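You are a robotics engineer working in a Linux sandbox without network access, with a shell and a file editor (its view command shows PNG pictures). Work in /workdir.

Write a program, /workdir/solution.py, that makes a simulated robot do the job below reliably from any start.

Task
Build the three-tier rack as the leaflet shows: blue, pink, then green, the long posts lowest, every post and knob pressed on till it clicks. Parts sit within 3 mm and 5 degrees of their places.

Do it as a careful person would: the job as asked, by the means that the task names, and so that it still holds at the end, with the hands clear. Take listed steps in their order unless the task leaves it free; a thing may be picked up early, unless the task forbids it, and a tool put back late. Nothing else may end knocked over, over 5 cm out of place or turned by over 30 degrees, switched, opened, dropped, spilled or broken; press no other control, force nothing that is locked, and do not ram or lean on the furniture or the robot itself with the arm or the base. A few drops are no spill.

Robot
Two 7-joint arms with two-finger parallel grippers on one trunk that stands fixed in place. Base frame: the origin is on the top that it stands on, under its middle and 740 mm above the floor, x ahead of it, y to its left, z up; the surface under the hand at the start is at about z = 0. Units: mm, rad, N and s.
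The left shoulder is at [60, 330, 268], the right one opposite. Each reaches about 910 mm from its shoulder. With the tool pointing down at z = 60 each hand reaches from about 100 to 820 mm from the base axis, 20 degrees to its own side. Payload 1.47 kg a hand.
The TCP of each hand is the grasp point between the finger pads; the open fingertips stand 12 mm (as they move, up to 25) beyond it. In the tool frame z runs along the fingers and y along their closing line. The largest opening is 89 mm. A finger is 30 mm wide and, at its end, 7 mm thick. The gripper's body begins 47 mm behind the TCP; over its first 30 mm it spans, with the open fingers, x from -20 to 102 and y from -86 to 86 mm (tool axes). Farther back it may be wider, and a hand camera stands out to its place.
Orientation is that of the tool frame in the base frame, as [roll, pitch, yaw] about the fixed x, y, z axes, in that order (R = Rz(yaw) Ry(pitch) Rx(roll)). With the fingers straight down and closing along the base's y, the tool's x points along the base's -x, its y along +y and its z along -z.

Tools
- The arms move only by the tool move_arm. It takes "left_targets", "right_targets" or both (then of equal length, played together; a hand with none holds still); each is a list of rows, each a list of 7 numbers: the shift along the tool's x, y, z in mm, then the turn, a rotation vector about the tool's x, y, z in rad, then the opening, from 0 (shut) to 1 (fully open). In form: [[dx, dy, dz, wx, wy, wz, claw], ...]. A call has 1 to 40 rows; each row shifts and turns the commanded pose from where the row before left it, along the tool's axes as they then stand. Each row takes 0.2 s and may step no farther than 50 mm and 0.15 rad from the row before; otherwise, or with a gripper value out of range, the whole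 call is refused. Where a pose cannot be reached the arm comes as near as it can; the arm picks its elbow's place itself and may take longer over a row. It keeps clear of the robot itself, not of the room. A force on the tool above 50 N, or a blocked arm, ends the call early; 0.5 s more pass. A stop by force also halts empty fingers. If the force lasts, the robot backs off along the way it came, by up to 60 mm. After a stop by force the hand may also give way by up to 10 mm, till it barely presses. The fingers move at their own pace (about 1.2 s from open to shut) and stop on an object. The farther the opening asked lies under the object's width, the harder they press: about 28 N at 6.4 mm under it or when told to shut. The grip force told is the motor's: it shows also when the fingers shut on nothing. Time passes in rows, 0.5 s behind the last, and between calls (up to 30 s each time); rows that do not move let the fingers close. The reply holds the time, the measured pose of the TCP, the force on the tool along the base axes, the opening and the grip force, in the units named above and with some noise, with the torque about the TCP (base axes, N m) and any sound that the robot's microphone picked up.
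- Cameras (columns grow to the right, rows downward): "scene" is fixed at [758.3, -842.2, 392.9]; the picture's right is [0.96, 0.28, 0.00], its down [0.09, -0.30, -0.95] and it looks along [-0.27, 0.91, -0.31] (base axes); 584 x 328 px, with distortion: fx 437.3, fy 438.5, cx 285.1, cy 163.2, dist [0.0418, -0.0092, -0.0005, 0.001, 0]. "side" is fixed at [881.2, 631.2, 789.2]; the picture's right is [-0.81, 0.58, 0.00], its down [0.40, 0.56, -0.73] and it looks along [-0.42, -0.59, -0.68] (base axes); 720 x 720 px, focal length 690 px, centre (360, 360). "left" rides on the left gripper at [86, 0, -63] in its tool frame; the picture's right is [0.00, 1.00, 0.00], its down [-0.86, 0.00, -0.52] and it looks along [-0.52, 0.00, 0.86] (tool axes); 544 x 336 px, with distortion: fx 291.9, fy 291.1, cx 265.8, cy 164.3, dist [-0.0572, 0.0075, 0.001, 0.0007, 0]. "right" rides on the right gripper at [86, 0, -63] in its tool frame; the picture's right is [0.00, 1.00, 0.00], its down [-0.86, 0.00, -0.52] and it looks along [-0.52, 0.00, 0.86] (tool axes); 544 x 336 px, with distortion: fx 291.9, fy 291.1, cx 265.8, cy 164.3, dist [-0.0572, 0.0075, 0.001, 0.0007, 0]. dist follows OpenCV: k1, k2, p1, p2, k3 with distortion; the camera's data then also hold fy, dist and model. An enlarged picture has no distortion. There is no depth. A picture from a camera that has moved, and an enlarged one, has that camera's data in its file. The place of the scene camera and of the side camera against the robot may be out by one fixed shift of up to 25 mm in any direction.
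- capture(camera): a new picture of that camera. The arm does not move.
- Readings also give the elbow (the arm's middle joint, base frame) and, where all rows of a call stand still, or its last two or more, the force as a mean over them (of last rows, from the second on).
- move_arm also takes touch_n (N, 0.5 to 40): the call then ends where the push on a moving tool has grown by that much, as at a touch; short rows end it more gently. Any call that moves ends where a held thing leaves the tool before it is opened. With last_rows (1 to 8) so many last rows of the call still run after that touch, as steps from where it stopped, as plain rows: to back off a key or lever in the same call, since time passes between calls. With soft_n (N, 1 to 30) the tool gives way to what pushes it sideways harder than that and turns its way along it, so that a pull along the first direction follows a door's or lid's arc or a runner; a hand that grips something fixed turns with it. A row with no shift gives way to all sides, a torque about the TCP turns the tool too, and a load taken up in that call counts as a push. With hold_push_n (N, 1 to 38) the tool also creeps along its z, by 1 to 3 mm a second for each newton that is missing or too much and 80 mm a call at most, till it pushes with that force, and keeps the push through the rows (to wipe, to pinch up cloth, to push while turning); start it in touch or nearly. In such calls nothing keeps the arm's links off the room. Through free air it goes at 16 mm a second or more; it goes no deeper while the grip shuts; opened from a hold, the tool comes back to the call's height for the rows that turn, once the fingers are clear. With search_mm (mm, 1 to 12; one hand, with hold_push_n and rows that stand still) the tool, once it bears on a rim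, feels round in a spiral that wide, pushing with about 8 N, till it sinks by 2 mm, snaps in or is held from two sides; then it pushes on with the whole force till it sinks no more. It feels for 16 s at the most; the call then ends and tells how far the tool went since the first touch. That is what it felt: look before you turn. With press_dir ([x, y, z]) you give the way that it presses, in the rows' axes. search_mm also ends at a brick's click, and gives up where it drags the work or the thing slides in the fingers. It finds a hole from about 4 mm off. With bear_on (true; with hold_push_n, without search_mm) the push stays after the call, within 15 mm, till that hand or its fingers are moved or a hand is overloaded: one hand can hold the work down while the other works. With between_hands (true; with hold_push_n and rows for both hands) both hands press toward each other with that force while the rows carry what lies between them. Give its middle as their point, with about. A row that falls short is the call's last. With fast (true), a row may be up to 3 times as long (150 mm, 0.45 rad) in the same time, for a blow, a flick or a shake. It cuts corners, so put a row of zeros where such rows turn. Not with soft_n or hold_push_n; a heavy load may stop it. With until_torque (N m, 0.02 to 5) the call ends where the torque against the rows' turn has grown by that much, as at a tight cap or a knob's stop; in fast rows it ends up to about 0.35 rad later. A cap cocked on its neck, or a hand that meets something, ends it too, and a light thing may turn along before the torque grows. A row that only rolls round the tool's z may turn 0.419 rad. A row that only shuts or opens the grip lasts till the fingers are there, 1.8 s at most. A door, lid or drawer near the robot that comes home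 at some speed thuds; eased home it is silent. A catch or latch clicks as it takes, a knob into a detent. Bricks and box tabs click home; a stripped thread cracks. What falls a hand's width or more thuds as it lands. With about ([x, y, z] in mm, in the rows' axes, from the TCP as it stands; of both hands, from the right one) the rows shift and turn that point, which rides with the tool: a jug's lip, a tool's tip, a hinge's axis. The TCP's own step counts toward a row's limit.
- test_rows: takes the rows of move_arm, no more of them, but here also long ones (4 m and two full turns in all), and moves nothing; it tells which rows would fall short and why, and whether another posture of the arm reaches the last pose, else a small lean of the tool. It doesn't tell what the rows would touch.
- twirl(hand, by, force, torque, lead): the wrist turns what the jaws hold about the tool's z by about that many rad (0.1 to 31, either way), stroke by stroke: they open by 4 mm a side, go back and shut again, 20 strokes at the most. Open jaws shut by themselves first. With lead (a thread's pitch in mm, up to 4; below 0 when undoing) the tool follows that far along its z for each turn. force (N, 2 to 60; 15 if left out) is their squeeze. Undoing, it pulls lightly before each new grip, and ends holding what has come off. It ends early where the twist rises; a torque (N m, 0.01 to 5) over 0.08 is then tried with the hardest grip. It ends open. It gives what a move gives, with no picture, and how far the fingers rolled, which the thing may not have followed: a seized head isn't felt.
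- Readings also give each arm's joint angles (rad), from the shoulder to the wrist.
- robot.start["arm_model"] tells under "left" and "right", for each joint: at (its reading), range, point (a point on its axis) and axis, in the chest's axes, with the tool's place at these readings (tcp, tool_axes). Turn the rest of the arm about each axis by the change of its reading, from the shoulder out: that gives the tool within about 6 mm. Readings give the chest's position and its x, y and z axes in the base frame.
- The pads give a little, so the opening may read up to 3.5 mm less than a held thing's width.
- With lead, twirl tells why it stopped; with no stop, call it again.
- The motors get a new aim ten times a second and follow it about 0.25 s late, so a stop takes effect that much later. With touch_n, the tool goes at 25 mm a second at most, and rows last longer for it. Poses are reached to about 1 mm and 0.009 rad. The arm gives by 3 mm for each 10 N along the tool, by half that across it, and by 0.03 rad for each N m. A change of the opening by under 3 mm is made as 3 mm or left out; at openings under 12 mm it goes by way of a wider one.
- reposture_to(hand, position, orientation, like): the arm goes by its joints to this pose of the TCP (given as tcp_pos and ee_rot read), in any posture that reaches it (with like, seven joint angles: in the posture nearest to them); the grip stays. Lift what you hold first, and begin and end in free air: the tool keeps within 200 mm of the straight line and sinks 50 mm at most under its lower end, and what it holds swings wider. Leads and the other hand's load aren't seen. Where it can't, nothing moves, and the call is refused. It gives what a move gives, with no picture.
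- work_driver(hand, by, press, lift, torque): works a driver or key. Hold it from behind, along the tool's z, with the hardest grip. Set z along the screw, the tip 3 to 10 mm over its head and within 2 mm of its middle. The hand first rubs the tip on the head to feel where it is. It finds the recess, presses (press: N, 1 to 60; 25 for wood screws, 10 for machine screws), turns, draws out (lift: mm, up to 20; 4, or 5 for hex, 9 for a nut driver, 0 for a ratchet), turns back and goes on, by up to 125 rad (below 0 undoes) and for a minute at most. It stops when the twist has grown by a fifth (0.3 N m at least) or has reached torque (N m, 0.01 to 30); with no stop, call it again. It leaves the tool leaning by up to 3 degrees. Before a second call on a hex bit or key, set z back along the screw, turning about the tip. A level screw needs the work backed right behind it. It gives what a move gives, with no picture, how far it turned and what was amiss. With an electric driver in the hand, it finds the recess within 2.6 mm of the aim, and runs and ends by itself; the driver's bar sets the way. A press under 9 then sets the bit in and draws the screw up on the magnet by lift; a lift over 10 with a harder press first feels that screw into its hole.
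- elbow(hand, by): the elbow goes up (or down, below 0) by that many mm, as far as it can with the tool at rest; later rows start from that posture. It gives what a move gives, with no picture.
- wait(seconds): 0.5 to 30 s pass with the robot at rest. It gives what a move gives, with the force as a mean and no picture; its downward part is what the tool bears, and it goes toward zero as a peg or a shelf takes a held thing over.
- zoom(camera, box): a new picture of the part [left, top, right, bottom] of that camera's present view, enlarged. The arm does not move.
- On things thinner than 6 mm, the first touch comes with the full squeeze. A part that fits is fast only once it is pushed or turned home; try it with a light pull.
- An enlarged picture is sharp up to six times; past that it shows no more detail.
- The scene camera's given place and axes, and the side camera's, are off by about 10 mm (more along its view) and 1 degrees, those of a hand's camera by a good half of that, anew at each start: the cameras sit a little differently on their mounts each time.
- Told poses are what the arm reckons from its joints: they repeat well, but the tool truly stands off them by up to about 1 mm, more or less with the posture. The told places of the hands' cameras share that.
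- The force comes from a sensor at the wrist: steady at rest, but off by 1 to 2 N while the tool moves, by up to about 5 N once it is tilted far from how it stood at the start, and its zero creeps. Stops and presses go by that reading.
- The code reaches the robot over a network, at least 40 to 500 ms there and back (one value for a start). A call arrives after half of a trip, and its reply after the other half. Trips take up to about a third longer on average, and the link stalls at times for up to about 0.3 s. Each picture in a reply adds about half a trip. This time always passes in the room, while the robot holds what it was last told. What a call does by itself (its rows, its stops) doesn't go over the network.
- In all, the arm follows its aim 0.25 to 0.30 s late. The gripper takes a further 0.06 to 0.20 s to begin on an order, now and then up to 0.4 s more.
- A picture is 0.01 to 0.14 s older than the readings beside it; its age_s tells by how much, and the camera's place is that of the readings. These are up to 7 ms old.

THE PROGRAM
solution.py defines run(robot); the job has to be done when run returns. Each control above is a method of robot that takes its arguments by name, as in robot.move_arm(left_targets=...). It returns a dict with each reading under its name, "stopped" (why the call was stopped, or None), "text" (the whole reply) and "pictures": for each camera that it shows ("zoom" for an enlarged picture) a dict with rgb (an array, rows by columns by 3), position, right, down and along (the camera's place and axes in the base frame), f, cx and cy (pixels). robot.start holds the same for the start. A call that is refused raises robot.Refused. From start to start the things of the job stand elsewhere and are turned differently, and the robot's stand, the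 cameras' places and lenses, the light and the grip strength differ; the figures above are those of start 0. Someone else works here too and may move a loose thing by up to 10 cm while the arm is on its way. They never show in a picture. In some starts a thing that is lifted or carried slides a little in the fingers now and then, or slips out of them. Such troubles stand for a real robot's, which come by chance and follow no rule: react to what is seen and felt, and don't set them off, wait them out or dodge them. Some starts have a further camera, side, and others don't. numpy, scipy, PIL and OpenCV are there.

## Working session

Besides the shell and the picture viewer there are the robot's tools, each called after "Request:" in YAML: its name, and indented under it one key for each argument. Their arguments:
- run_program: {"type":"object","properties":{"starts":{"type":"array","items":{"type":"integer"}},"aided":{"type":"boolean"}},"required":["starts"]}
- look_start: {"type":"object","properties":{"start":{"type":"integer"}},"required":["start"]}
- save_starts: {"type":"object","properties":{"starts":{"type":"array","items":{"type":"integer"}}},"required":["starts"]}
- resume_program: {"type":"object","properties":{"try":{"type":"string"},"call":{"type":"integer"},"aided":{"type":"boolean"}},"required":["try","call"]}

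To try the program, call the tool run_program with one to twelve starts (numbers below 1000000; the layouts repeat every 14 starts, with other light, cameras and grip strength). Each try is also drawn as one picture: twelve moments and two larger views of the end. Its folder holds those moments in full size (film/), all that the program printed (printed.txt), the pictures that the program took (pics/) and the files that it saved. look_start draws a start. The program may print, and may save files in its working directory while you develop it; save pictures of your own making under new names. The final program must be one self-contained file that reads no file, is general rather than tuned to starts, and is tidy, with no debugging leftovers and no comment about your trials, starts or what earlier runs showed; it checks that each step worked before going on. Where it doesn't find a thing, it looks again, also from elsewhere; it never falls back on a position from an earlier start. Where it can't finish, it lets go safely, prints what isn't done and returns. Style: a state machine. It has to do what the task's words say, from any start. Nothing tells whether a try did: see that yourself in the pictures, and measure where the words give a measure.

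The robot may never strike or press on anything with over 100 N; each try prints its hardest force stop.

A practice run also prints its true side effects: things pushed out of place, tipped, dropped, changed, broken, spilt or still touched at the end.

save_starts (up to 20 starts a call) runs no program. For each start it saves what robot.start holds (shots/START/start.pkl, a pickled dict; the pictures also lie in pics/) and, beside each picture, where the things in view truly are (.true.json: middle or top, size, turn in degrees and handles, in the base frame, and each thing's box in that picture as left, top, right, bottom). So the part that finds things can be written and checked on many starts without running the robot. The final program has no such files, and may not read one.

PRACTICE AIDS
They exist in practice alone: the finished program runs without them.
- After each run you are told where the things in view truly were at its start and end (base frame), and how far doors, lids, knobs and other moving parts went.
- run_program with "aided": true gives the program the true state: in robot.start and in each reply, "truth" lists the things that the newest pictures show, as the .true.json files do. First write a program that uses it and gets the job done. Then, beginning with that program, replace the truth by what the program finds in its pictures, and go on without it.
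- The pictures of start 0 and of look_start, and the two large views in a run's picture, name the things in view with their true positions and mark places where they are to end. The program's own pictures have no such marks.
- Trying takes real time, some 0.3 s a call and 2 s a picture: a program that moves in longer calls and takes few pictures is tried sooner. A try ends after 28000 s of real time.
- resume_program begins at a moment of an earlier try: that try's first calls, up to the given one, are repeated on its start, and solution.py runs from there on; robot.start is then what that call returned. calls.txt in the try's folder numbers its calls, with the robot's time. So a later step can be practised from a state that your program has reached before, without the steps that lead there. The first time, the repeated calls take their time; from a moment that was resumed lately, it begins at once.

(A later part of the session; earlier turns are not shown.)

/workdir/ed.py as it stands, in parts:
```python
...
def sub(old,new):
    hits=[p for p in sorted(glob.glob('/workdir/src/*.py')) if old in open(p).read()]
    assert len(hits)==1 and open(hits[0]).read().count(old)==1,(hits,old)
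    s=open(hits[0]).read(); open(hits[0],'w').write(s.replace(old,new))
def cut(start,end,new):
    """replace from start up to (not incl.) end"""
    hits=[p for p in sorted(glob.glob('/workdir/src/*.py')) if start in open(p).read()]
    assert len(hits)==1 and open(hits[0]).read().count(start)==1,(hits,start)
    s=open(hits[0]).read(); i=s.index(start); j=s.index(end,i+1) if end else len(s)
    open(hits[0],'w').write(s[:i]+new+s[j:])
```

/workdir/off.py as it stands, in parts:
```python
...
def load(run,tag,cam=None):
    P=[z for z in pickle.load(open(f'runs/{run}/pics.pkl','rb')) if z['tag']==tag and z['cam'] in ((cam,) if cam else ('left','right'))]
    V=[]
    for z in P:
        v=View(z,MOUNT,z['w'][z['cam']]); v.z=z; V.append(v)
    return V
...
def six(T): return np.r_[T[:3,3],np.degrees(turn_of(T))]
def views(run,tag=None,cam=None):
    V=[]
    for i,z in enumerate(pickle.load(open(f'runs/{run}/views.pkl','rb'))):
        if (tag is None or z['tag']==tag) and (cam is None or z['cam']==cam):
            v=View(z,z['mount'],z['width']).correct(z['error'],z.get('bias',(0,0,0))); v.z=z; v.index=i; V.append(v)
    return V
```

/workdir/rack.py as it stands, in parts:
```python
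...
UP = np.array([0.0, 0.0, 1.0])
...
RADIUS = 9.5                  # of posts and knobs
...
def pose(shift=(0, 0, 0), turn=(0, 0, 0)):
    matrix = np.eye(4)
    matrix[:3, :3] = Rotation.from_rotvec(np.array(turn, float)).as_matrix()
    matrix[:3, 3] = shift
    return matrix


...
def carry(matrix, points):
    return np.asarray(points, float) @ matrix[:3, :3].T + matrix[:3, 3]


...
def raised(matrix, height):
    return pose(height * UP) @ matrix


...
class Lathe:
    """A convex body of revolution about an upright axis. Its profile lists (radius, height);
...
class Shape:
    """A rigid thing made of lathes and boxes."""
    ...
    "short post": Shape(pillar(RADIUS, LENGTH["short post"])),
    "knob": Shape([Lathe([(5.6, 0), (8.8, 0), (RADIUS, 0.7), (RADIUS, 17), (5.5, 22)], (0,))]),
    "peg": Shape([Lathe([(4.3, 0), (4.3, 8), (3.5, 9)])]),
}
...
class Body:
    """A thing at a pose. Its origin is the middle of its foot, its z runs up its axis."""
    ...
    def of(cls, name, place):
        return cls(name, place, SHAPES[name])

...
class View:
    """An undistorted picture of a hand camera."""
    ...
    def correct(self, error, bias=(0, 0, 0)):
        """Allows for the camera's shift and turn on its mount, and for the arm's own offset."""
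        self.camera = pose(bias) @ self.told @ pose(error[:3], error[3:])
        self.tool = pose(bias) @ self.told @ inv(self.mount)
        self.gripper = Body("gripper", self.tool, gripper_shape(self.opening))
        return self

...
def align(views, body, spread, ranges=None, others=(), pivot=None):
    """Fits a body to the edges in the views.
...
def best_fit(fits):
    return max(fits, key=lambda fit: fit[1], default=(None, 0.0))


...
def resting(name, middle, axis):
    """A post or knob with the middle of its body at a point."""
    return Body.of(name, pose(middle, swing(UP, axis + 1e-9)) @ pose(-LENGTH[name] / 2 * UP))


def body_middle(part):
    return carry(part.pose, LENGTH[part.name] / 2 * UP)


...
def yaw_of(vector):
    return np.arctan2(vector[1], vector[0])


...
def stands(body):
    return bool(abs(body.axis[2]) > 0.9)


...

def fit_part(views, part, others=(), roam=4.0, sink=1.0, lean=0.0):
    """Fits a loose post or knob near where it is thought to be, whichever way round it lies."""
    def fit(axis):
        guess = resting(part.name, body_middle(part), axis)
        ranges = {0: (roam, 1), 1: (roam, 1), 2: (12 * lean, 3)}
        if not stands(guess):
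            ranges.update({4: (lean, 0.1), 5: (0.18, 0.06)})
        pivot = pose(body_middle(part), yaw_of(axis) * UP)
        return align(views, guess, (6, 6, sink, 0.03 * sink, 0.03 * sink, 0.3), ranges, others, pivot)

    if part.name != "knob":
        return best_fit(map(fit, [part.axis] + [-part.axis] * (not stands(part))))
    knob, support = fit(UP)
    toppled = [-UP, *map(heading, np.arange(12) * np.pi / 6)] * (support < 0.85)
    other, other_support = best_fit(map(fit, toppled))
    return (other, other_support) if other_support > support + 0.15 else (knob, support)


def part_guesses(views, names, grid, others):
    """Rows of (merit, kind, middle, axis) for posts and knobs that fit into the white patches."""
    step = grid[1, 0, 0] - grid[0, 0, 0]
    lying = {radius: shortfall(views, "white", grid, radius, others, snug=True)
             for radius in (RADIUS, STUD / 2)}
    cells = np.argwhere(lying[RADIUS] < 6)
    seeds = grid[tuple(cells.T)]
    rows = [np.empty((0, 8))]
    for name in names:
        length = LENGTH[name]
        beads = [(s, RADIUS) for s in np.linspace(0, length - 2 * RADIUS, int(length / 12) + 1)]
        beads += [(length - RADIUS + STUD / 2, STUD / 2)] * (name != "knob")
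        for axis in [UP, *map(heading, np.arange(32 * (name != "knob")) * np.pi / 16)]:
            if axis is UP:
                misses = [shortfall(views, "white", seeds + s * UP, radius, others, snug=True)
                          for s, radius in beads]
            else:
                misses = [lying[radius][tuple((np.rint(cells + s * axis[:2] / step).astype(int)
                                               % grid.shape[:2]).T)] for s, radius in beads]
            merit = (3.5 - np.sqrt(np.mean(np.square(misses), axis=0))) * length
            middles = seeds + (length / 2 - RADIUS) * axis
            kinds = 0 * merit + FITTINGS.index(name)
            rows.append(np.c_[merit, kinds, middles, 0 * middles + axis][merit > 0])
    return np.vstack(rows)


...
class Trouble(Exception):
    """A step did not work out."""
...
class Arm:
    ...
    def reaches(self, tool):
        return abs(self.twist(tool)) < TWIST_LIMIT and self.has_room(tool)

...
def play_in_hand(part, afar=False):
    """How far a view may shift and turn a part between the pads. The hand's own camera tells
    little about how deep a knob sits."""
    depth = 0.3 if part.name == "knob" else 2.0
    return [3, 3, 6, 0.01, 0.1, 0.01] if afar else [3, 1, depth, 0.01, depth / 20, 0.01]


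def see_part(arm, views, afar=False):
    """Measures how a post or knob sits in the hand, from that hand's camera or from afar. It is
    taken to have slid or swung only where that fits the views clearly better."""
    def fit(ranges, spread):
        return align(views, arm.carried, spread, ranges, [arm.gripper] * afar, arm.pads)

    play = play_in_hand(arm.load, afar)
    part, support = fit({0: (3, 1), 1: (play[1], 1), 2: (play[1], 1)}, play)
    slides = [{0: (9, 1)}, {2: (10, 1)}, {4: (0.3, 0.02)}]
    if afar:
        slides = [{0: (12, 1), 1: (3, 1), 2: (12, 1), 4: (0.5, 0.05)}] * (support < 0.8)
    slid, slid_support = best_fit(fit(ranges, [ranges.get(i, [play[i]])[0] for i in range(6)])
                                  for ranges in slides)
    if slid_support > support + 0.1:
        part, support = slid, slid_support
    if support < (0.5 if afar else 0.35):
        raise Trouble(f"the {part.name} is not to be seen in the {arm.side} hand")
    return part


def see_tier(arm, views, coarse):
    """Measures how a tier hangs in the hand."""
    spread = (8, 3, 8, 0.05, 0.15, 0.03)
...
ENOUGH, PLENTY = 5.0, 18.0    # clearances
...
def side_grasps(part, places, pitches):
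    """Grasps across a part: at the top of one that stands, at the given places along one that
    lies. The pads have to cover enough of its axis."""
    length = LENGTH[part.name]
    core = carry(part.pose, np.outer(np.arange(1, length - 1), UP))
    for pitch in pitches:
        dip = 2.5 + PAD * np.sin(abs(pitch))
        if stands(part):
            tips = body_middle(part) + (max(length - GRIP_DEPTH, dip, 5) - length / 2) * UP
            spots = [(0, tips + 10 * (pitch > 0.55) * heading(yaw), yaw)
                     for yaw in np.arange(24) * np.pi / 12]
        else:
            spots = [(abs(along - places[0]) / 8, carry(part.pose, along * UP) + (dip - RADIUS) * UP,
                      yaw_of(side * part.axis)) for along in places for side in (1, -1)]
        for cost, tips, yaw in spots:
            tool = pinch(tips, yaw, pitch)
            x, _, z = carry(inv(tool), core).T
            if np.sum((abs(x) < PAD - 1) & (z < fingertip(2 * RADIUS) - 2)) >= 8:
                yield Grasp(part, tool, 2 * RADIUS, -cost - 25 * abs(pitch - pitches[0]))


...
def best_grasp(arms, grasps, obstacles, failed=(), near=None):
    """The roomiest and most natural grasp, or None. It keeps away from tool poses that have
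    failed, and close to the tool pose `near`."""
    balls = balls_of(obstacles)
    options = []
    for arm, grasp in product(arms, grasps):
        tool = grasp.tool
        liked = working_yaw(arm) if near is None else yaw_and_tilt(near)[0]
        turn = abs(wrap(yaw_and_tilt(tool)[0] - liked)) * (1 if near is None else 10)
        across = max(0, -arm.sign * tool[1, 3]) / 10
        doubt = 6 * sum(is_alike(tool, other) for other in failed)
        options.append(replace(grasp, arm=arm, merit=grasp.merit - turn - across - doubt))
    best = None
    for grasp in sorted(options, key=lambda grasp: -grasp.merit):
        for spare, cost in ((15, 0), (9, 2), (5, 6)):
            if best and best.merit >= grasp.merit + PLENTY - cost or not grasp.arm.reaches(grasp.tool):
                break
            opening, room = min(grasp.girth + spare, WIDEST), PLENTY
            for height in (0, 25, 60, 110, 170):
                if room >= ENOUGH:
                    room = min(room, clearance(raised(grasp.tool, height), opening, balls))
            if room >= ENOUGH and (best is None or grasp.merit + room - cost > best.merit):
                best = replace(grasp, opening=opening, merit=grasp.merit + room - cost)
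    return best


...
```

```bash
cd /workdir; cat dev.py devsol.py build.py ed.py chk.py; ls runs | tail -30; free -m
```

```text
"""Development wrapper: logs calls and views of rack.py."""
import sys,pickle,time,numpy as np
sys.path.insert(0,'/workdir')
np.set_printoptions(precision=2,suppress=True,linewidth=220)
class Log:
    def __init__(s,rack,robot):
        s.f=open('log.txt','w'); s.views=[]; s.tag=''; s.t0=time.time(); s.truth=None
        act=rack.Link.act; look=rack.Arm.look
        def act2(self,control,**a):
            r=act(self,control,**a)
            if r.get('truth') is not None: s.truth=r['truth']
            if 'left_tcp_pos' in r:
                h=a.get('hand') or ('left' if 'left_targets' in a else 'right')
                ex={k:v for k,v in r.items() if not k.startswith(('left_','right_','chest')) and k not in('text','truth','pictures','t') and 'joints allow' not in k and v is not None}
                o={k:v for k,v in a.items() if 'targets' not in k}
                fr=sys._getframe(1); names=[]
                while fr and fr.f_code.co_name!='run': names.append(fr.f_code.co_name); fr=fr.f_back
                s.say(' t%.1f'%r['t'],h[0],'<'.join(names[:4]).replace('play<',''),len(a.get(h+'_targets',[])),o or '',r[h+'_tcp_pos'],r[h+'_ee_rot'],'F',r[h+'_wrist_force'],'w',r[h+'_grip_width'],r[h+'_grasp_force'],'q',np.round(r[h+'_joint angles'],1).tolist(),'e',r[h+'_elbow'][2],ex or '')
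            elif control=='test_rows':
                ex={k:v for k,v in r.items() if 'short' in k}
                if ex: s.say(' test',str(ex)[:200])
            return r
        def look2(self,*a,**k):
            v=look(self,*a,**k)
            s.views.append(dict(rgb=v.rgb,f=v.focal,cx=v.centre[0]+.5,cy=v.centre[1]+.5,position=v.told[:3,3],right=v.told[:3,0],down=v.told[:3,1],along=v.told[:3,2],mount=self.mount,width=self.width,error=self.camera_error,bias=self.bias,cam=self.side,tag=s.tag or sys._getframe(1).f_code.co_name,truth=s.truth))
            v.index=len(s.views)-1; s.say(' view',v.index,s.views[-1]['tag'],'tool-read',v.tool[:3,3]-self.tool[:3,3])
            return v
        rack.Link.act=act2; rack.Arm.look=look2
    def say(s,*a): print(*a,file=s.f,flush=True)
    def close(s):
        pickle.dump(s.views,open('views.pkl','wb')); print('real %.0f s, %d views'%(time.time()-s.t0,len(s.views)))

def six(T):
    from scipy.spatial.transform import Rotation
    return np.r_[T[:3,3],np.degrees(Rotation.from_matrix(T[:3,:3]).as_rotvec())]
def run(robot,rack,hook=None):
    L=Log(rack,robot); align=rack.align; fits=[]
    def align2(views,body,spread,ranges=None,others=(),pivot=None):
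        b,s=align(views,body,spread,ranges,others,pivot); fr=sys._getframe(1); names=[]
        while fr and fr.f_code.co_name!='run': names.append(fr.f_code.co_name); fr=fr.f_back
        names=[n for n in names if n not in('<genexpr>','best_fit','fit','g')]; who='<'.join(names[:2])
        if 'find_parts' not in names and not who.startswith('calibrate'):
            L.say('  fit%d'%len(fits),who,body.name,[v.index for v in views],'s %.2f'%s,'foot',b.foot,'d',b.foot-body.foot,'turn',six(b.pose@np.linalg.inv(body.pose))[3:],'axis',b.axis*100)
            fits.append(dict(views=[v.index for v in views],body=body,result=b,spread=spread,ranges=ranges,others=list(others),pivot=pivot,who=who,support=s))
        return b,s
    rack.align=align2
    def wrap(name):
        f=getattr(rack.Builder,name)
        def g(self,*a,**k):
            L.say('==',name.upper(),self.grasp and (self.grasp.arm.side,self.grasp.body.name,self.grasp.body.foot,'merit %.1f'%self.grasp.merit,self.grasp.opening,self.purpose.__name__,'pitch %.2f'%np.arcsin(self.grasp.tool[2,0])) if name=='pick' else '')
            try: r=f(self,*a,**k)
            except rack.Trouble as e: L.say('!! TROUBLE',e); raise
            if name=='take_stock': L.say('stock',self.level,self.occupied,self.fixed,[(b.name,np.round(b.middle).tolist(),np.round(b.axis,1).tolist()) for b in self.loose+self.fixtures if b.name!='board'])
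            if name=='tamp': L.say('TAMPED %.1f'%r)
            return r
        setattr(rack.Builder,name,g)
    for n in [s.name.lower() for s in rack.State if s.name!='DONE']+['take_stock','tamp']: wrap(n)
    lower=rack.Arm.lower_onto
    def lower2(self,place,search):
        r=lower(self,place,search); L.say('LOWER',self.load.name,'%.1f'%r,search,'off',self.carried.foot-place[:3,3],'F',self.force); return r
    rack.Arm.lower_onto=lower2
    if hook: hook(L)
    try: rack.Builder(robot).run()
    finally: L.close(); pickle.dump(fits,open('fits.pkl','wb'))
import sys; sys.path.insert(0,'/workdir')
import rack,dev
rack.PATIENCE=12
def run(robot): dev.run(robot,rack)
import glob,sys
s=''.join(open(f).read() for f in sorted(glob.glob('/workdir/src/[0-9]_*.py')))
open('/workdir/rack.py','w').write(s)
import glob
def sub(old,new):
    hits=[p for p in sorted(glob.glob('/workdir/src/*.py')) if old in open(p).read()]
    assert len(hits)==1 and open(hits[0]).read().count(old)==1,(hits,old)
    s=open(hits[0]).read(); open(hits[0],'w').write(s.replace(old,new))
def cut(start,end,new):
    """replace from start up to (not incl.) end"""
    hits=[p for p in sorted(glob.glob('/workdir/src/*.py')) if start in open(p).read()]
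    assert len(hits)==1 and open(hits[0]).read().count(start)==1,(hits,start)
    s=open(hits[0]).read(); i=s.index(start); j=s.index(end,i+1) if end else len(s)
    open(hits[0],'w').write(s[:i]+new+s[j:])
"""poor man's pyflakes: undefined globals, unused defs, attributes never defined, long lines"""
import ast,builtins,symtable,sys,re
src=open(sys.argv[1] if len(sys.argv)>1 else 'rack.py').read()
top=symtable.symtable(src,'rack','exec'); G={s.get_name() for s in top.get_symbols() if s.is_assigned() or s.is_imported() or s.is_namespace()}
used=set()
def walk(t):
    for s in t.get_symbols():
        if s.is_referenced() and (s.is_global() or t is top):
            used.add(s.get_name())
            if s.get_name() not in G and not hasattr(builtins,s.get_name()): print('undefined',s.get_name(),'in',t.get_name())
        if t.get_type()=='function' and s.is_local() and not s.is_referenced() and s.get_name() not in('_','self','cls','.0'):
            if not any(s.get_name() in [x.get_name() for x in c.get_symbols()] for c in t.get_children()): print('unused local',s.get_name(),'in',t.get_name())
    for c in t.get_children(): walk(c)
walk(top)
print('unused globals',G-used-{'run'})
tree=ast.parse(src)
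attrs={n.attr for n in ast.walk(tree) if isinstance(n,ast.Attribute) and isinstance(n.ctx,ast.Load)}
defs={n.attr for n in ast.walk(tree) if isinstance(n,ast.Attribute) and isinstance(n.ctx,ast.Store)}
for c in ast.walk(tree):
    if isinstance(c,ast.ClassDef):
        for n in c.body:
            if isinstance(n,ast.FunctionDef): defs.add(n.name)
            if isinstance(n,ast.AnnAssign): defs.add(n.target.id)
            if isinstance(n,ast.Assign): defs|={t.id for t in n.targets if isinstance(t,ast.Name)}
import numpy as np,cv2
from scipy.spatial.transform import Rotation
known=set()
for o in (np,np.ndarray,np.linalg,cv2,Rotation,dict,list,set,str): known|=set(dir(o))
print('unknown attrs',attrs-defs-known)
states={d.lower() for d in defs if d.isupper()}
print('unused attrs',{d for d in defs-attrs-states if not d.startswith('__')})
print('long lines',[i+1 for i,l in enumerate(src.split('\n')) if len(l)>100], 'of',src.count('\n'))
008_start52
008_start53
009_start49
010_start49
011_start56
011_start57
011_start58
011_start59
011_start60
011_start61
011_start62
011_start64
011_start65
011_start66
011_start67
011_start68
012_start58
012_start67
013_start70
013_start71
013_start73
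013_start74
013_start75
013_start76
013_start77
013_start78
013_start79
013_start80
013_start82
013_start83
               total        used        free      shared  buff/cache   available
Mem:            3984         343        2370          13        1497        3641
Swap:              0           0           0
```

```bash
cd /workdir && cat off.py t5.py t8.py t9.py; ls v
```

```text
import pickle,numpy as np,cv2,time
from rack import *
np.set_printoptions(precision=2,suppress=True,linewidth=200)
MOUNT=frame([0,1,0],np.array([-.5175,0,.8557]),[86.2,0.3,-63.1])
def load(run,tag,cam=None):
    P=[z for z in pickle.load(open(f'runs/{run}/pics.pkl','rb')) if z['tag']==tag and z['cam'] in ((cam,) if cam else ('left','right'))]
    V=[]
    for z in P:
        v=View(z,MOUNT,z['w'][z['cam']]); v.z=z; V.append(v)
    return V
def draw(v,bodies,others=(),k=2,crop=None):
    im=cv2.resize(v.rgb,None,fx=k,fy=k,interpolation=cv2.INTER_CUBIC)
    for b in bodies:
        _,px,_,_=v.trace(b,[o for o in list(others)+list(bodies) if o is not b])
        for p in px: cv2.circle(im,tuple(np.round(((p+.5)*k-.5)*16).astype(int)),12,(255,30,0),-1,cv2.LINE_AA,4)
    if crop: im=cv2.getRectSubPix(im,(crop,crop),tuple(map(float,(v.project(bodies[0].middle)[0])*k)))
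    return im
def sheet(ims,cols,out='v/a.png',scale=1):
    h=max(i.shape[0] for i in ims);w=max(i.shape[1] for i in ims)
    ims=[np.pad(i,((0,h-i.shape[0]),(0,w-i.shape[1]),(0,0))) for i in ims]; ims+=[0*ims[0]]*(-len(ims)%cols)
    a=np.vstack([np.hstack(ims[i:i+cols]) for i in range(0,len(ims),cols)])
    cv2.imwrite(out,cv2.resize(a,None,fx=scale,fy=scale,interpolation=cv2.INTER_AREA)[...,::-1])
def six(T): return np.r_[T[:3,3],np.degrees(turn_of(T))]
def views(run,tag=None,cam=None):
    V=[]
    for i,z in enumerate(pickle.load(open(f'runs/{run}/views.pkl','rb'))):
        if (tag is None or z['tag']==tag) and (cam is None or z['cam']==cam):
            v=View(z,z['mount'],z['width']).correct(z['error'],z.get('bias',(0,0,0))); v.z=z; v.index=i; V.append(v)
    return V
from off import *
import sys,glob
for d in sorted(glob.glob(f'runs/{sys.argv[1]}*')):
    V=views(d[5:]); F=pickle.load(open(d+'/fits.pkl','rb')); seen=set()
    for i,f in enumerate(F):
        if f['who'].startswith('see_part') and f['views'][0] not in seen:
            v=V[f['views'][0]]; seen.add(v.index); b=f['body']; c=lambda b:carry(b.pose,full_length(b.name)/2*UP)
            G=[g for g in F[i:i+4] if g['who']==f['who'] and g['views']==f['views']]
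            T=[t for t in v.z['truth'] or [] if b.name in t['name'] and norm(t['centre']-c(b))<25]
            R=f['pivot'][:3,:3].T
            if T and (norm(T[0]['centre']-c(b))>float(sys.argv[2]) or f['support']<0.7):
                print(d[-2:],'fit',i,'v',v.index,f['who'][9:],b.name[:5],'true-prior',np.round(R@(T[0]['centre']-c(b)),1),'tilt',T[0]['tilt'],'fit-prior',np.round(R@(c(f['result'])-c(b)),1),[round(g['support'],2) for g in G])
from off import *
import glob
C=[]
for d in sorted(glob.glob('runs/01[23]*/fits.pkl')):
    run=d.split('/')[1]; V=views(run); F=pickle.load(open(d,'rb')); fresh=False
    for f in F:
        if 'examine' in f['who']: fresh=True
        if f['body'].name=='knob' and f['who'].startswith('see_part') and fresh: C.append((V[f['views'][0]],f['body'],f['pivot'])); fresh=False
pickle.dump([(v.z,b.pose,p) for v,b,p in C],open('v/knobs.pkl','wb'))
print([round(np.degrees(np.arccos((e:=carry(inv(b.pose),v.eye)-22*UP)[2]/norm(e)))) for v,b,p in C])
for top in ([(5.5,22)],[(7.5,20),(4,22)],[(7.1,20.5),(3,22)],[(7.1,20.5),(2,22)],[(7.6,20),(3,22)],[(6.7,20.5),(0.5,22)],[(7.1,20.5),(3.5,22)],[(8,19.5),(5,21.3),(1,22)]):
    S=Shape([Lathe([(5.6,0),(8.8,0),(RADIUS,.7),(RADIUS,17),*top],(0,))])
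    s=[align([v],replace(b,shape=S),play_in_hand(b),{0:(3,1),1:(1,1),2:(1,1)},(),p)[1] for v,b,p in C]
    print(top,'%.3f'%np.mean(s),' '.join('%.0f'%(100*k) for k in s))
from off import *
import glob,re
for d in sorted(glob.glob('runs/01[123]*/fits.pkl')):
    run=d.split('/')[1]; V=views(run); F=pickle.load(open(d,'rb')); L=[l for l in open(f'runs/{run}/log.txt') if l.startswith(('LOWER pink','LOWER green'))]; k=0
    for f in F:
        W=[V[i] for i in f['views']]
        if f['who']=='track_rack<fit_tier' and len(W)==4:
            top=np.array([0,0,f['body'].shape.bounds.high[2]-5]); r=f['result']; a=carry(r.pose,top)
            r2=r
            for _ in range(2): r2,s=align(W,r2,(10,10,4,.001,.001,.004))
            b=carry(r2.pose,top); T=[t['centre'] for v in W for t in v.z['truth'] if 'post' in t['name'] and t['centre'][2] in((78,) if top[2]<120 else (164,))]
            tr=np.mean(np.unique(T,axis=0),0); sr=(f['support'],s); sg=1 if W[0].z['cam']=='right' else -1
        if f['who'].startswith('see_tier') and len(W)==4 and k<len(L):
            t=[t for v in W for t in v.z['truth'] if f['body'].name in t['name']][0]; e=carry(f['result'].pose,(0,0,18))-t['centre']
            print(run[-2:],W[0].z['cam'][0],'rack y err %.1f free: dy %.1f dz %.1f'%(sg*(a-tr)[1],sg*(b-a)[1],r2.foot[2]-12),'s %.2f %.2f'%sr,'| tier err y %.1f z %.1f'%(sg*e[1],e[2]),'| rel %.1f -> %.1f'%(sg*(a-tr-e)[1],sg*(b-tr-e)[1]),'|',L[k].split()[2]); k+=1
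a.png
b.png
knobs.pkl
left.png
o1.txt
o2.txt
right.png
side_a.png
side_b.png
side_c.png
side_d.png
```

```bash
cd /workdir && cat > e_.py <<'EOF'
from ed import *
sub('''    "knob": Shape([Lathe([(5.6, 0), (8.8, 0), (RADIUS, 0.7), (RADIUS, 17), (5.5, 22)], (0,))]),
''','''    "knob": Shape([Lathe([(5.6, 0), (8.8, 0), (RADIUS, 0.7), (RADIUS, 16), (8.8, 18.3),
                          (6.7, 20.2), (3.6, 21.5), (0.5, 22)], creases=(0,))]),
''')
EOF
python3 e_.py && python3 build.py && cat > t10.py <<'EOF'
from off import *
import rack
C=pickle.load(open('v/knobs.pkl','rb'))
for z,P,pads in C:
    v=View(z,z['mount'],z['width']).correct(z['error'],z['bias']); b=Body.of('knob',P)
    play=play_in_hand(b)
    p0,s0=align([v],b,play,{0:(3,1),1:(1,1),2:(1,1)},[],pads)
    out=[]
    for r in [{0:(9,1)},{2:(10,1)},{4:(.3,.02)}]:
        p,s=align([v],b,[r.get(i,[play[i]])[0] for i in range(6)],r,[],pads)
        m=six(inv(pads)@p.pose@inv(p0.pose)@pads)
        out.append('%.2f [%4.1f %4.1f %5.1f]'%(s,m[0],m[2],m[4]))
    c=lambda b:carry(b.pose,11*UP)
    T=[t for t in z['truth'] or [] if 'knob' in t['name'] and norm(t['centre']-c(b))<25]
    R=pads[:3,:3].T
    print('%.2f'%s0,*out,'| fit-true',np.round(R@(c(p0)-T[0]['centre']),1) if T else None, T[0]['tilt'] if T else '')
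EOF
python3 t10.py
```

```text
1.00 1.00 [-0.0  0.0   0.0] 1.00 [-0.1  0.1   0.0] 1.00 [ 0.2 -0.0  -1.6] | fit-true [0.  0.7 0.9] 2
0.98 0.98 [ 0.0 -0.0   0.0] 0.98 [-1.1  1.1   0.1] 0.98 [ 0.7 -0.1  -5.6] | fit-true [-0.1  0.6 -0.1] 0
0.92 0.92 [ 0.0 -0.0  -0.0] 0.92 [ 0.0 -0.0  -0.0] 0.90 [-0.2  0.1   2.0] | fit-true [ 1.9  0.5 -1.4] 1
0.88 0.88 [-0.0 -0.0  -0.0] 0.98 [-0.8  1.0  -0.1] 0.93 [-0.4 -0.0   3.3] | fit-true [ 0.2 -0.6 -0.8] 1
1.00 1.00 [ 0.0 -0.0  -0.0] 0.98 [-0.7  0.7   0.1] 1.00 [ 0.9 -0.1  -5.2] | fit-true [ 0.  -0.7 -0.1] 0
0.96 0.96 [ 0.0 -0.0  -0.0] 0.98 [-0.3  0.3   0.0] 0.96 [ 0.5 -0.0  -3.1] | fit-true [ 0.7 -0.3  0.1] 0
0.93 0.93 [-0.0  0.0   0.0] 0.95 [ 0.5 -0.5  -0.1] 0.95 [-0.2  0.0   1.0] | fit-true [-0.9  0.9  0.3] 1
0.88 0.92 [ 0.0  0.0   0.0] 0.89 [ 1.2 -1.2   0.0] 0.93 [ 0.8  0.0  -3.9] | fit-true [ 0.2  0.1 -0.4] 1
1.00 1.00 [-0.0 -0.0  -0.0] 1.00 [-0.9  0.9   0.0] 1.00 [ 1.1 -0.1  -5.9] | fit-true [ 0.8  0.1 -0. ] 0
0.76 0.76 [ 0.0 -0.0  -0.0] 1.00 [-1.5  1.7  -0.0] 0.94 [-1.3  0.2  12.1] | fit-true [ 0.5 -0.5 -0.2] 1
0.69 0.67 [ 0.0 -0.0  -0.0] 0.85 [-2.0  1.6  -0.0] 0.79 [-1.4  0.2   9.4] | fit-true [ 1.3 -0.5 -0.8] 1
0.79 0.79 [ 0.0 -0.0  -0.0] 1.00 [-1.5  1.8  -0.1] 0.98 [-1.0 -0.0  10.1] | fit-true [ 2.   1.  -0.7] 1
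1.00 1.00 [-0.0  0.0   0.0] 1.00 [-0.5  0.5   0.1] 1.00 [ 0.6 -0.1  -4.9] | fit-true [-0.3  0.3 -0.1] 0
0.98 0.98 [ 0.0 -0.0  -0.0] 0.98 [-0.7  0.7   0.1] 1.00 [ 0.7 -0.1  -4.9] | fit-true [ 0.4 -0.5  0.1] 0
1.00 1.00 [-0.0  0.0   0.0] 1.00 [-0.1  0.1   0.0] 1.00 [ 0.3 -0.0  -1.7] | fit-true [0.2 0.2 0.1] 1
0.89 0.89 [ 0.0  0.0   0.0] 0.91 [-0.8  0.9  -0.0] 0.90 [-0.4  0.0   6.5] | fit-true [ 1.   0.  -1.1] 1
0.98 0.98 [-0.0  0.0   0.0] 0.98 [-0.5  0.5   0.0] 0.98 [ 0.7 -0.0  -4.1] | fit-true [-0.1  0.4 -0.5] 0
0.93 0.93 [ 0.0 -0.0  -0.0] 0.95 [-1.2  1.3  -0.0] 0.94 [-1.6  0.1   9.7] | fit-true [ 1.  -0.1 -0.1] 1
0.79 0.79 [ 0.0 -0.0  -0.0] 0.78 [ 1.4 -1.8  -0.0] 0.77 [ 0.1 -0.0  -0.4] | fit-true [ 0.1  0.  -0.2] 0
0.64 0.66 [ 0.0  0.0  -0.0] 0.93 [ 1.4 -1.7  -0.0] 0.93 [-1.0 -0.0   7.4] | fit-true [0.4 0.7 0.1] 0
1.00 1.00 [ 0.0 -0.0  -0.0] 1.00 [-0.6  0.6   0.1] 1.00 [ 0.3 -0.1  -3.3] | fit-true [ 0.7 -0.1  0.2] 0
0.69 0.69 [-0.0  0.0   0.0] 0.81 [-1.2  1.5   0.1] 0.83 [ 0.8 -0.0  -4.3] | fit-true [ 0.6 -0.1  0. ] 1
0.88 0.88 [ 0.0 -0.0  -0.0] 0.84 [ 0.9 -1.1   0.0] 0.85 [-0.1 -0.1   0.8] | fit-true [ 2.  -0.3 -0.6] 0
0.96 0.96 [ 0.0 -0.0  -0.0] 0.96 [ 0.3 -0.3   0.0] 0.96 [ 0.2  0.0  -1.6] | fit-true [ 1.   0.3 -0.7] 0
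1.00 1.00 [ 0.0 -0.0  -0.0] 1.00 [-0.4  0.4   0.1] 1.00 [ 0.4 -0.1  -3.1] | fit-true [ 0.8 -0.2 -0.1] 0
0.98 0.98 [ 0.0 -0.0  -0.0] 0.98 [-0.6  0.6   0.1] 0.98 [ 0.5 -0.1  -4.8] | fit-true [-0.   0.8  0.1] 0
1.00 1.00 [ 0.0 -0.0  -0.0] 1.00 [-0.5  0.5  -0.0] 1.00 [-0.7 -0.0   4.5] | fit-true [ 0.6 -0.3 -0.2] 0
0.94 0.94 [-0.0  0.0   0.0] 0.91 [ 0.6 -0.6   0.1] 0.94 [ 0.3  0.0  -2.2] | fit-true [-0.   0.1 -0.1] 0
```

```bash
cd /workdir && cat > e_.py <<'EOF'
from ed import *
sub('''    if slid_support > support + 0.1:
''','''    if slid_support > support + (0.3 if part.name == "knob" else 0.1):
''')
cut('def fit_part(views, part, others=()','def part_guesses','''def reversed_part(part):
    return resting(part.name, body_middle(part), -part.axis)


def fit_part(views, part, others=(), roam=4.0, sink=1.0, lean=0.0):
    """Fits a loose post or knob near where it is thought to be, whichever way round it lies.
    A single view has to show clearly that a post lies the other way round."""
    def fit(axis):
        guess = resting(part.name, body_middle(part), axis)
        ranges = {0: (roam, 1), 1: (roam, 1), 2: (12 * lean, 3)}
        if not stands(guess):
            ranges.update({4: (lean, 0.1), 5: (0.18, 0.06)})
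        spread = (6, 6, sink, 0.03 * sink, 0.03 * sink, 0.3)
        pivot = pose(body_middle(part), yaw_of(axis) * UP)
        return align(views, guess, spread, ranges, others, pivot)

    if part.name == "knob":
        first, support = fit(UP)
        axes, margin = [-UP, *map(heading, np.arange(12) * np.pi / 6)] * (support < 0.85), 0.15
    else:
        first, support = fit(part.axis)
        axes, margin = [-part.axis] * (not stands(part)), 0.08 * (len(views) == 1)
    other, other_support = best_fit(map(fit, axes))
    return (other, other_support) if other_support > support + margin else (first, support)


''')
sub('''            spots = [(abs(along - places[0]) / 8, carry(part.pose, along * UP) + (dip - RADIUS) * UP,
                      yaw_of(side * part.axis)) for along in places for side in (1, -1)]
''','''            low = raised(part.pose, dip - RADIUS)
            spots = [(abs(along - places[0]) / 8, carry(low, along * UP), yaw_of(side * part.axis))
                     for along in places for side in (1, -1)]
''')
sub('''        options.append(replace(grasp, arm=arm, merit=grasp.merit - turn - across - doubt))
    best = None
    for grasp in sorted(options, key=lambda grasp: -grasp.merit):
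        for spare, cost in ((15, 0), (9, 2), (5, 6)):
            if best and best.merit >= grasp.merit + PLENTY - cost or not grasp.arm.reaches(grasp.tool):
                break
''','''        options.append(replace(grasp, arm=arm, merit=grasp.merit - turn - across - doubt))
    best = None
    for grasp in sorted(options, key=lambda grasp: -grasp.merit):
        for spare, cost in ((15, 0), (9, 2), (5, 6)):
            beaten = best and best.merit >= grasp.merit + PLENTY - cost
            if beaten or not grasp.arm.reaches(grasp.tool):
                break
''')
EOF
python3 e_.py && python3 build.py && python3 chk.py | grep -v "unused local"
cat > t11.py <<'EOF'
from off import *
import glob
for d in sorted(glob.glob('runs/01[123]*/fits.pkl')):
    run=d.split('/')[1]; V=views(run); F=pickle.load(open(d,'rb')); seen=set()
    for f in F:
        if f['who'].startswith('see_part<hand_over') and f['views'][0] not in seen:
            v=V[f['views'][0]]; seen.add(v.index); b=f['result']; b=Body.of(b.name,b.pose)
            r,s=align([v],reversed_part(b),play_in_hand(b,True),None,f['others'],f['pivot'])
            r2,s2=align([v],reversed_part(b),play_in_hand(b,True),{0:(12,1)},f['others'],f['pivot'])
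            print(run,b.name,'%.2f %.2f %.2f'%(f['support'],s,s2))
EOF
python3 t11.py
```

```text
unused globals {'reversed_part'}
unknown attrs {'default_rng', 'choice', 'normal', 'Refused', 'fun', 'start', 'x'}
unused attrs set()
long lines [] of 1895
012_start58 short post 0.98 0.80 0.80
012_start58 short post 0.98 0.79 0.79
012_start58 short post 0.95 0.83 0.83
012_start67 short post 0.96 0.75 0.75
012_start67 short post 0.95 0.76 0.72
012_start67 short post 0.97 0.83 0.83
012_start67 short post 0.90 0.73 0.73
012_start67 short post 0.98 0.78 0.78
012_start67 short post 0.96 0.79 0.79
013_start70 short post 0.97 0.74 0.75
013_start70 short post 0.99 0.78 0.78
013_start70 short post 0.98 0.77 0.77
013_start70 short post 0.98 0.76 0.77
013_start74 short post 0.94 0.77 0.77
013_start74 short post 0.99 0.83 0.83
013_start74 short post 0.99 0.83 0.83
013_start74 short post 0.99 0.81 0.81
013_start80 short post 0.98 0.77 0.77
013_start80 short post 0.98 0.81 0.81
013_start80 short post 0.98 0.79 0.79
013_start80 short post 0.98 0.79 0.79
013_start82 short post 0.98 0.80 0.80
013_start82 short post 0.96 0.81 0.81
013_start82 short post 0.96 0.78 0.78
013_start82 short post 0.95 0.79 0.79
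013_start83 short post 0.81 0.92 0.92
013_start83 short post 0.92 0.76 0.75
013_start83 short post 0.92 0.73 0.74
013_start83 short post 0.97 0.77 0.73
013_start83 short post 0.97 0.78 0.78
```

```bash
cd /workdir && cat > e_.py <<'EOF'
from ed import *
sub('''def reversed_part(part):
    return resting(part.name, body_middle(part), -part.axis)


''','')
sub('''        raise Trouble(f"the {part.name} is not to be seen in the {arm.side} hand")
    return part
''','''        raise Trouble(f"the {part.name} is not to be seen in the {arm.side} hand")
    flipped = resting(part.name, body_middle(part), -part.axis)
    if afar and align(views, flipped, play, None, [arm.gripper], arm.pads)[1] > support + 0.03:
        raise Trouble(f"the {part.name} is held by its wrong end")
    return part
''')
EOF
python3 e_.py && python3 build.py && python3 chk.py | grep -v "unused local"; cp devsol.py solution.py
```

```text
unused globals set()
unknown attrs {'normal', 'start', 'fun', 'Refused', 'default_rng', 'choice', 'x'}
unused attrs set()
long lines [] of 1894
```

Request:
run_program:
  starts: [85,87,89,90,91]
  aided: true

```text
start 85: the program ran to its end; ended at 880 s after 533 calls; force stops 0; side effects: none; picture: runs/014_start85/film.png
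truly, at the start (base frame, mm): pink rack tier middle [390.0, 225.0, 30.0], turned 90.0 degrees; green rack tier middle [342.0, -392.0, 30.0], turned 32.0 degrees; long post middle [560.0, -205.0, 52.0], turned -90.0 degrees; long post middle [530.0, -265.0, 52.0], turned -90.0 degrees; long post middle [560.0, -325.0, 52.0], turned -90.0 degrees; long post middle [530.0, -385.0, 52.0], turned -90.0 degrees; short post middle [597.0, 201.0, 22.0], turned -46.0 degrees; short post middle [512.0, 279.0, 22.0], turned 118.0 degrees; short post middle [571.0, 144.0, 22.0], turned -119.0 degrees; short post middle [439.0, 87.0, 22.0], turned -24.0 degrees; rack knob middle [518.0, -167.0, 23.0], turned 22.0 degrees; rack knob middle [593.0, -48.0, 23.0], turned -160.0 degrees; rack knob middle [531.0, -73.0, 23.0], turned 26.0 degrees; rack knob middle [518.0, 101.0, 23.0], turned 85.0 degrees; blue rack tier middle [410.0, -55.0, 30.0], turned 90.0 degrees; black kit board middle [460.0, -55.0, 11.0], turned 90.0 degrees
truly, at the end (base frame, mm): pink rack tier middle [410.0, -57.0, 126.0], turned -90.0 degrees; green rack tier middle [410.0, -57.0, 202.0], turned -90.0 degrees; long post middle [467.0, -148.0, 78.0], turned -90.0 degrees; long post middle [353.0, 36.0, 78.0], turned -91.0 degrees; long post middle [467.0, 36.0, 78.0], turned -91.0 degrees; long post middle [353.0, -148.0, 78.0], turned -91.0 degrees; short post middle [467.0, -149.0, 164.0], turned 172.0 degrees; short post middle [353.0, -149.0, 164.0], turned 152.0 degrees; short post middle [353.0, 35.0, 164.0], turned -178.0 degrees; short post middle [467.0, 35.0, 164.0], turned 178.0 degrees; rack knob middle [467.0, 35.0, 221.0], turned 82.0 degrees; rack knob middle [353.0, -149.0, 221.0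], turned -160.0 degrees; rack knob middle [467.0, -149.0, 221.0], turned 62.0 degrees; rack knob middle [353.0, 35.0, 221.0], turned -34.0 degrees; blue t-shirt middle [235.0, -649.0, 28.0], its own corners (two of the hem, then the upper outer ends) [[298.0, -667.0, 2.0], [269.0, -580.0, 2.0], [239.0, -553.0, 1.0], [279.0, -731.0, 1.0]], the middle of its top edge [135.0, -628.0, 2.0], 20% lying open
PICK: the left hand did not get hold of the pink
The rack is built.
real 1039 s, 110 views

start 87: the program ran to its end; ended at 762 s after 470 calls; force stops 0; side effects: none; picture: runs/014_start87/film.png
truly, at the start (base frame, mm): pink rack tier middle [390.0, 225.0, 30.0], turned 90.0 degrees; green rack tier middle [390.0, -397.0, 30.0], turned 86.0 degrees; long post middle [560.0, -205.0, 52.0], turned -90.0 degrees; long post middle [530.0, -265.0, 52.0], turned -90.0 degrees; long post middle [560.0, -325.0, 52.0], turned -90.0 degrees; long post middle [530.0, -385.0, 52.0], turned -90.0 degrees; short post middle [512.0, 14.0, 22.0], turned -35.0 degrees; short post middle [566.0, 81.0, 22.0], turned 14.0 degrees; short post middle [569.0, -32.0, 22.0], turned 50.0 degrees; short post middle [403.0, 82.0, 22.0], turned -11.0 degrees; rack knob middle [376.0, -192.0, 23.0], turned 164.0 degrees; rack knob middle [409.0, -254.0, 23.0], turned -122.0 degrees; rack knob middle [492.0, 154.0, 23.0], turned -13.0 degrees; rack knob middle [492.0, 218.0, 23.0], turned -127.0 degrees; blue rack tier middle [410.0, -55.0, 30.0], turned 90.0 degrees; black kit board middle [460.0, -55.0, 11.0], turned 90.0 degrees
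truly, at the end (base frame, mm): pink rack tier middle [409.0, -54.0, 126.0], turned -90.0 degrees; green rack tier middle [410.0, -54.0, 202.0], turned -90.0 degrees; long post middle [351.0, -145.0, 78.0], turned -91.0 degrees; long post middle [467.0, 38.0, 78.0], turned -94.0 degrees; long post middle [465.0, -146.0, 78.0], turned -91.0 degrees; long post middle [353.0, 39.0, 78.0], turned -92.0 degrees; short post middle [466.0, -146.0, 164.0], turned 162.0 degrees; short post middle [467.0, 38.0, 164.0], turned 154.0 degrees; short post middle [353.0, 38.0, 164.0], turned -176.0 degrees; short post middle [352.0, -146.0, 164.0], turned 152.0 degrees; rack knob middle [466.0, -147.0, 221.0], turned -61.0 degrees; rack knob middle [352.0, -146.0, 221.0], turned -78.0 degrees; rack knob middle [467.0, 37.0, 221.0], turned -13.0 degrees; rack knob middle [353.0, 38.0, 221.0], turned -126.0 degrees; blue t-shirt middle [235.0, -649.0, 28.0], its own corners (two of the hem, then the upper outer ends) [[298.0, -667.0, 2.0], [269.0, -580.0, 2.0], [239.0, -553.0, 1.0], [279.0, -731.0, 1.0]], the middle of its top edge [135.0, -628.0, 2.0], 20% lying open
The rack is built.
real 913 s, 90 views

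start 89: the program ran to its end; ended at 1093 s after 531 calls; force stops 0; side effects: none; picture: runs/014_start89/film.png
truly, at the start (base frame, mm): pink rack tier middle [404.0, 302.0, 30.0], turned -1.0 degrees; green rack tier middle [372.0, -349.0, 30.0], turned -64.0 degrees; long post middle [560.0, -155.0, 52.0], turned -90.0 degrees; long post middle [530.0, -215.0, 52.0], turned -90.0 degrees; long post middle [560.0, -275.0, 52.0], turned -90.0 degrees; long post middle [530.0, -335.0, 52.0], turned -90.0 degrees; short post middle [526.0, -127.0, 22.0], turned -24.0 degrees; short post middle [557.0, 186.0, 22.0], turned 28.0 degrees; short post middle [590.0, 231.0, 22.0], turned -35.0 degrees; short post middle [528.0, 142.0, 22.0], turned -38.0 degrees; rack knob middle [541.0, 6.0, 23.0], turned 146.0 degrees; rack knob middle [445.0, 194.0, 23.0], turned 173.0 degrees; rack knob middle [518.0, -58.0, 23.0], turned 112.0 degrees; rack knob middle [515.0, 91.0, 23.0], turned -143.0 degrees; blue rack tier middle [410.0, -5.0, 30.0], turned 90.0 degrees; three-tier rack leaflet middle [165.0, 6.0, 133.0], turned 93.0 degrees
truly, at the end (base frame, mm): pink rack tier middle [410.0, -6.0, 126.0], turned 90.0 degrees; green rack tier middle [410.0, -7.0, 202.0], turned 90.0 degrees; long post middle [466.0, -98.0, 78.0], turned -90.0 degrees; long post middle [352.0, -98.0, 78.0], turned -91.0 degrees; long post middle [466.0, 86.0, 78.0], turned -91.0 degrees; long post middle [352.0, 86.0, 78.0], turned -91.0 degrees; short post middle [353.0, 86.0, 164.0], turned 146.0 degrees; short post middle [467.0, -98.0, 164.0], turned 150.0 degrees; short post middle [353.0, -98.0, 164.0], turned 177.0 degrees; short post middle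 [467.0, 86.0, 164.0], turned 174.0 degrees; rack knob middle [467.0, 85.0, 221.0], turned 72.0 degrees; rack knob middle [353.0, 85.0, 221.0], turned 144.0 degrees; rack knob middle [353.0, -99.0, 221.0], turned 156.0 degrees; rack knob middle [467.0, -99.0, 221.0], turned -54.0 degrees; blue t-shirt middle [235.0, -599.0, 28.0], its own corners (two of the hem, then the upper outer ends) [[298.0, -617.0, 2.0], [269.0, -530.0, 2.0], [239.0, -503.0, 1.0], [279.0, -681.0, 1.0]], the middle of its top edge [135.0, -578.0, 2.0], 20% lying open
PICK: the short post is not where it was
The rack is built.
real 1222 s, 107 views

start 90: the program ran to its end; ended at 782 s after 478 calls; force stops 0; side effects: none; picture: runs/014_start90/film.png
truly, at the start (base frame, mm): pink rack tier middle [384.0, 261.0, 30.0], turned 75.0 degrees; green rack tier middle [433.0, -295.0, 30.0], turned -87.0 degrees; long post middle [560.0, -205.0, 52.0], turned -90.0 degrees; long post middle [530.0, -265.0, 52.0], turned -90.0 degrees; long post middle [560.0, -325.0, 52.0], turned -90.0 degrees; long post middle [530.0, -385.0, 52.0], turned -90.0 degrees; short post middle [525.0, 203.0, 21.0], turned -97.0 degrees; short post middle [493.0, 238.0, 21.0], turned 44.0 degrees; short post middle [592.0, 264.0, 22.0], turned -89.0 degrees; short post middle [481.0, 78.0, 22.0], turned 127.0 degrees; rack knob middle [574.0, -102.0, 23.0], turned 95.0 degrees; rack knob middle [517.0, 17.0, 23.0], turned 167.0 degrees; rack knob middle [341.0, 92.0, 23.0], turned 123.0 degrees; rack knob middle [524.0, -55.0, 23.0], turned 145.0 degrees; blue rack tier middle [410.0, -55.0, 30.0], turned 90.0 degrees; black kit board middle [460.0, -55.0, 11.0], turned 90.0 degrees
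truly, at the end (base frame, mm): pink rack tier middle [409.0, -55.0, 126.0], turned -90.0 degrees; green rack tier middle [409.0, -54.0, 202.0], turned 90.0 degrees; long post middle [466.0, -147.0, 78.0], turned -91.0 degrees; long post middle [353.0, 37.0, 78.0], turned -91.0 degrees; long post middle [467.0, 37.0, 78.0], turned -91.0 degrees; long post middle [352.0, -147.0, 78.0], turned -91.0 degrees; short post middle [352.0, -147.0, 164.0], turned 152.0 degrees; short post middle [466.0, -147.0, 164.0], turned 34.0 degrees; short post middle [352.0, 37.0, 164.0], turned 176.0 degrees; short post middle [466.0, 37.0, 164.0], turned 153.0 degrees; rack knob middle [352.0, -146.0, 221.0], turned 90.0 degrees; rack knob middle [352.0, 38.0, 221.0], turned 121.0 degrees; rack knob middle [466.0, 38.0, 221.0], turned -11.0 degrees; rack knob middle [466.0, -146.0, 221.0], turned -145.0 degrees; blue t-shirt middle [235.0, -649.0, 28.0], its own corners (two of the hem, then the upper outer ends) [[298.0, -667.0, 2.0], [269.0, -580.0, 2.0], [239.0, -553.0, 1.0], [279.0, -731.0, 1.0]], the middle of its top edge [135.0, -628.0, 2.0], 20% lying open
The rack is built.
real 959 s, 90 views

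start 91: the program ran to its end; ended at 903 s after 470 calls; force stops 0; side effects: none; picture: runs/014_start91/film.png
truly, at the start (base frame, mm): pink rack tier middle [390.0, 325.0, 30.0], turned 90.0 degrees; green rack tier middle [376.0, -254.0, 30.0], turned -5.0 degrees; long post middle [560.0, -105.0, 52.0], turned -90.0 degrees; long post middle [530.0, -165.0, 52.0], turned -90.0 degrees; long post middle [560.0, -225.0, 52.0], turned -90.0 degrees; long post middle [530.0, -285.0, 52.0], turned -90.0 degrees; short post middle [498.0, 319.0, 22.0], turned -156.0 degrees; short post middle [580.0, 155.0, 22.0], turned 116.0 degrees; short post middle [573.0, 278.0, 22.0], turned 81.0 degrees; short post middle [510.0, 181.0, 22.0], turned -51.0 degrees; rack knob middle [539.0, 133.0, 23.0], turned -22.0 degrees; rack knob middle [542.0, 27.0, 23.0], turned -152.0 degrees; rack knob middle [382.0, -83.0, 23.0], turned 92.0 degrees; rack knob middle [575.0, 197.0, 23.0], turned 61.0 degrees; blue rack tier middle [410.0, 45.0, 30.0], turned 90.0 degrees; three-tier rack leaflet middle [160.0, -31.0, 133.0], turned 90.0 degrees
truly, at the end (base frame, mm): pink rack tier middle [411.0, 44.0, 126.0], turned -90.0 degrees; green rack tier middle [412.0, 44.0, 202.0], turned -90.0 degrees; long post middle [353.0, -48.0, 78.0], turned -91.0 degrees; long post middle [467.0, -49.0, 78.0], turned -91.0 degrees; long post middle [468.0, 135.0, 78.0], turned -91.0 degrees; long post middle [354.0, 136.0, 78.0], turned -91.0 degrees; short post middle [355.0, 136.0, 164.0], turned 177.0 degrees; short post middle [354.0, -48.0, 164.0], turned 152.0 degrees; short post middle [468.0, -48.0, 164.0], turned 156.0 degrees; short post middle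 [469.0, 136.0, 164.0], turned 176.0 degrees; rack knob middle [354.0, -48.0, 221.0], turned -56.0 degrees; rack knob middle [469.0, 135.0, 221.0], turned 133.0 degrees; rack knob middle [468.0, -49.0, 221.0], turned -118.0 degrees; rack knob middle [355.0, 136.0, 221.0], turned 2.0 degrees; blue t-shirt middle [235.0, -549.0, 28.0], its own corners (two of the hem, then the upper outer ends) [[298.0, -567.0, 2.0], [269.0, -480.0, 2.0], [239.0, -453.0, 1.0], [279.0, -631.0, 1.0]], the middle of its top edge [135.0, -528.0, 2.0], 20% lying open
The rack is built.
real 1087 s, 97 views
```

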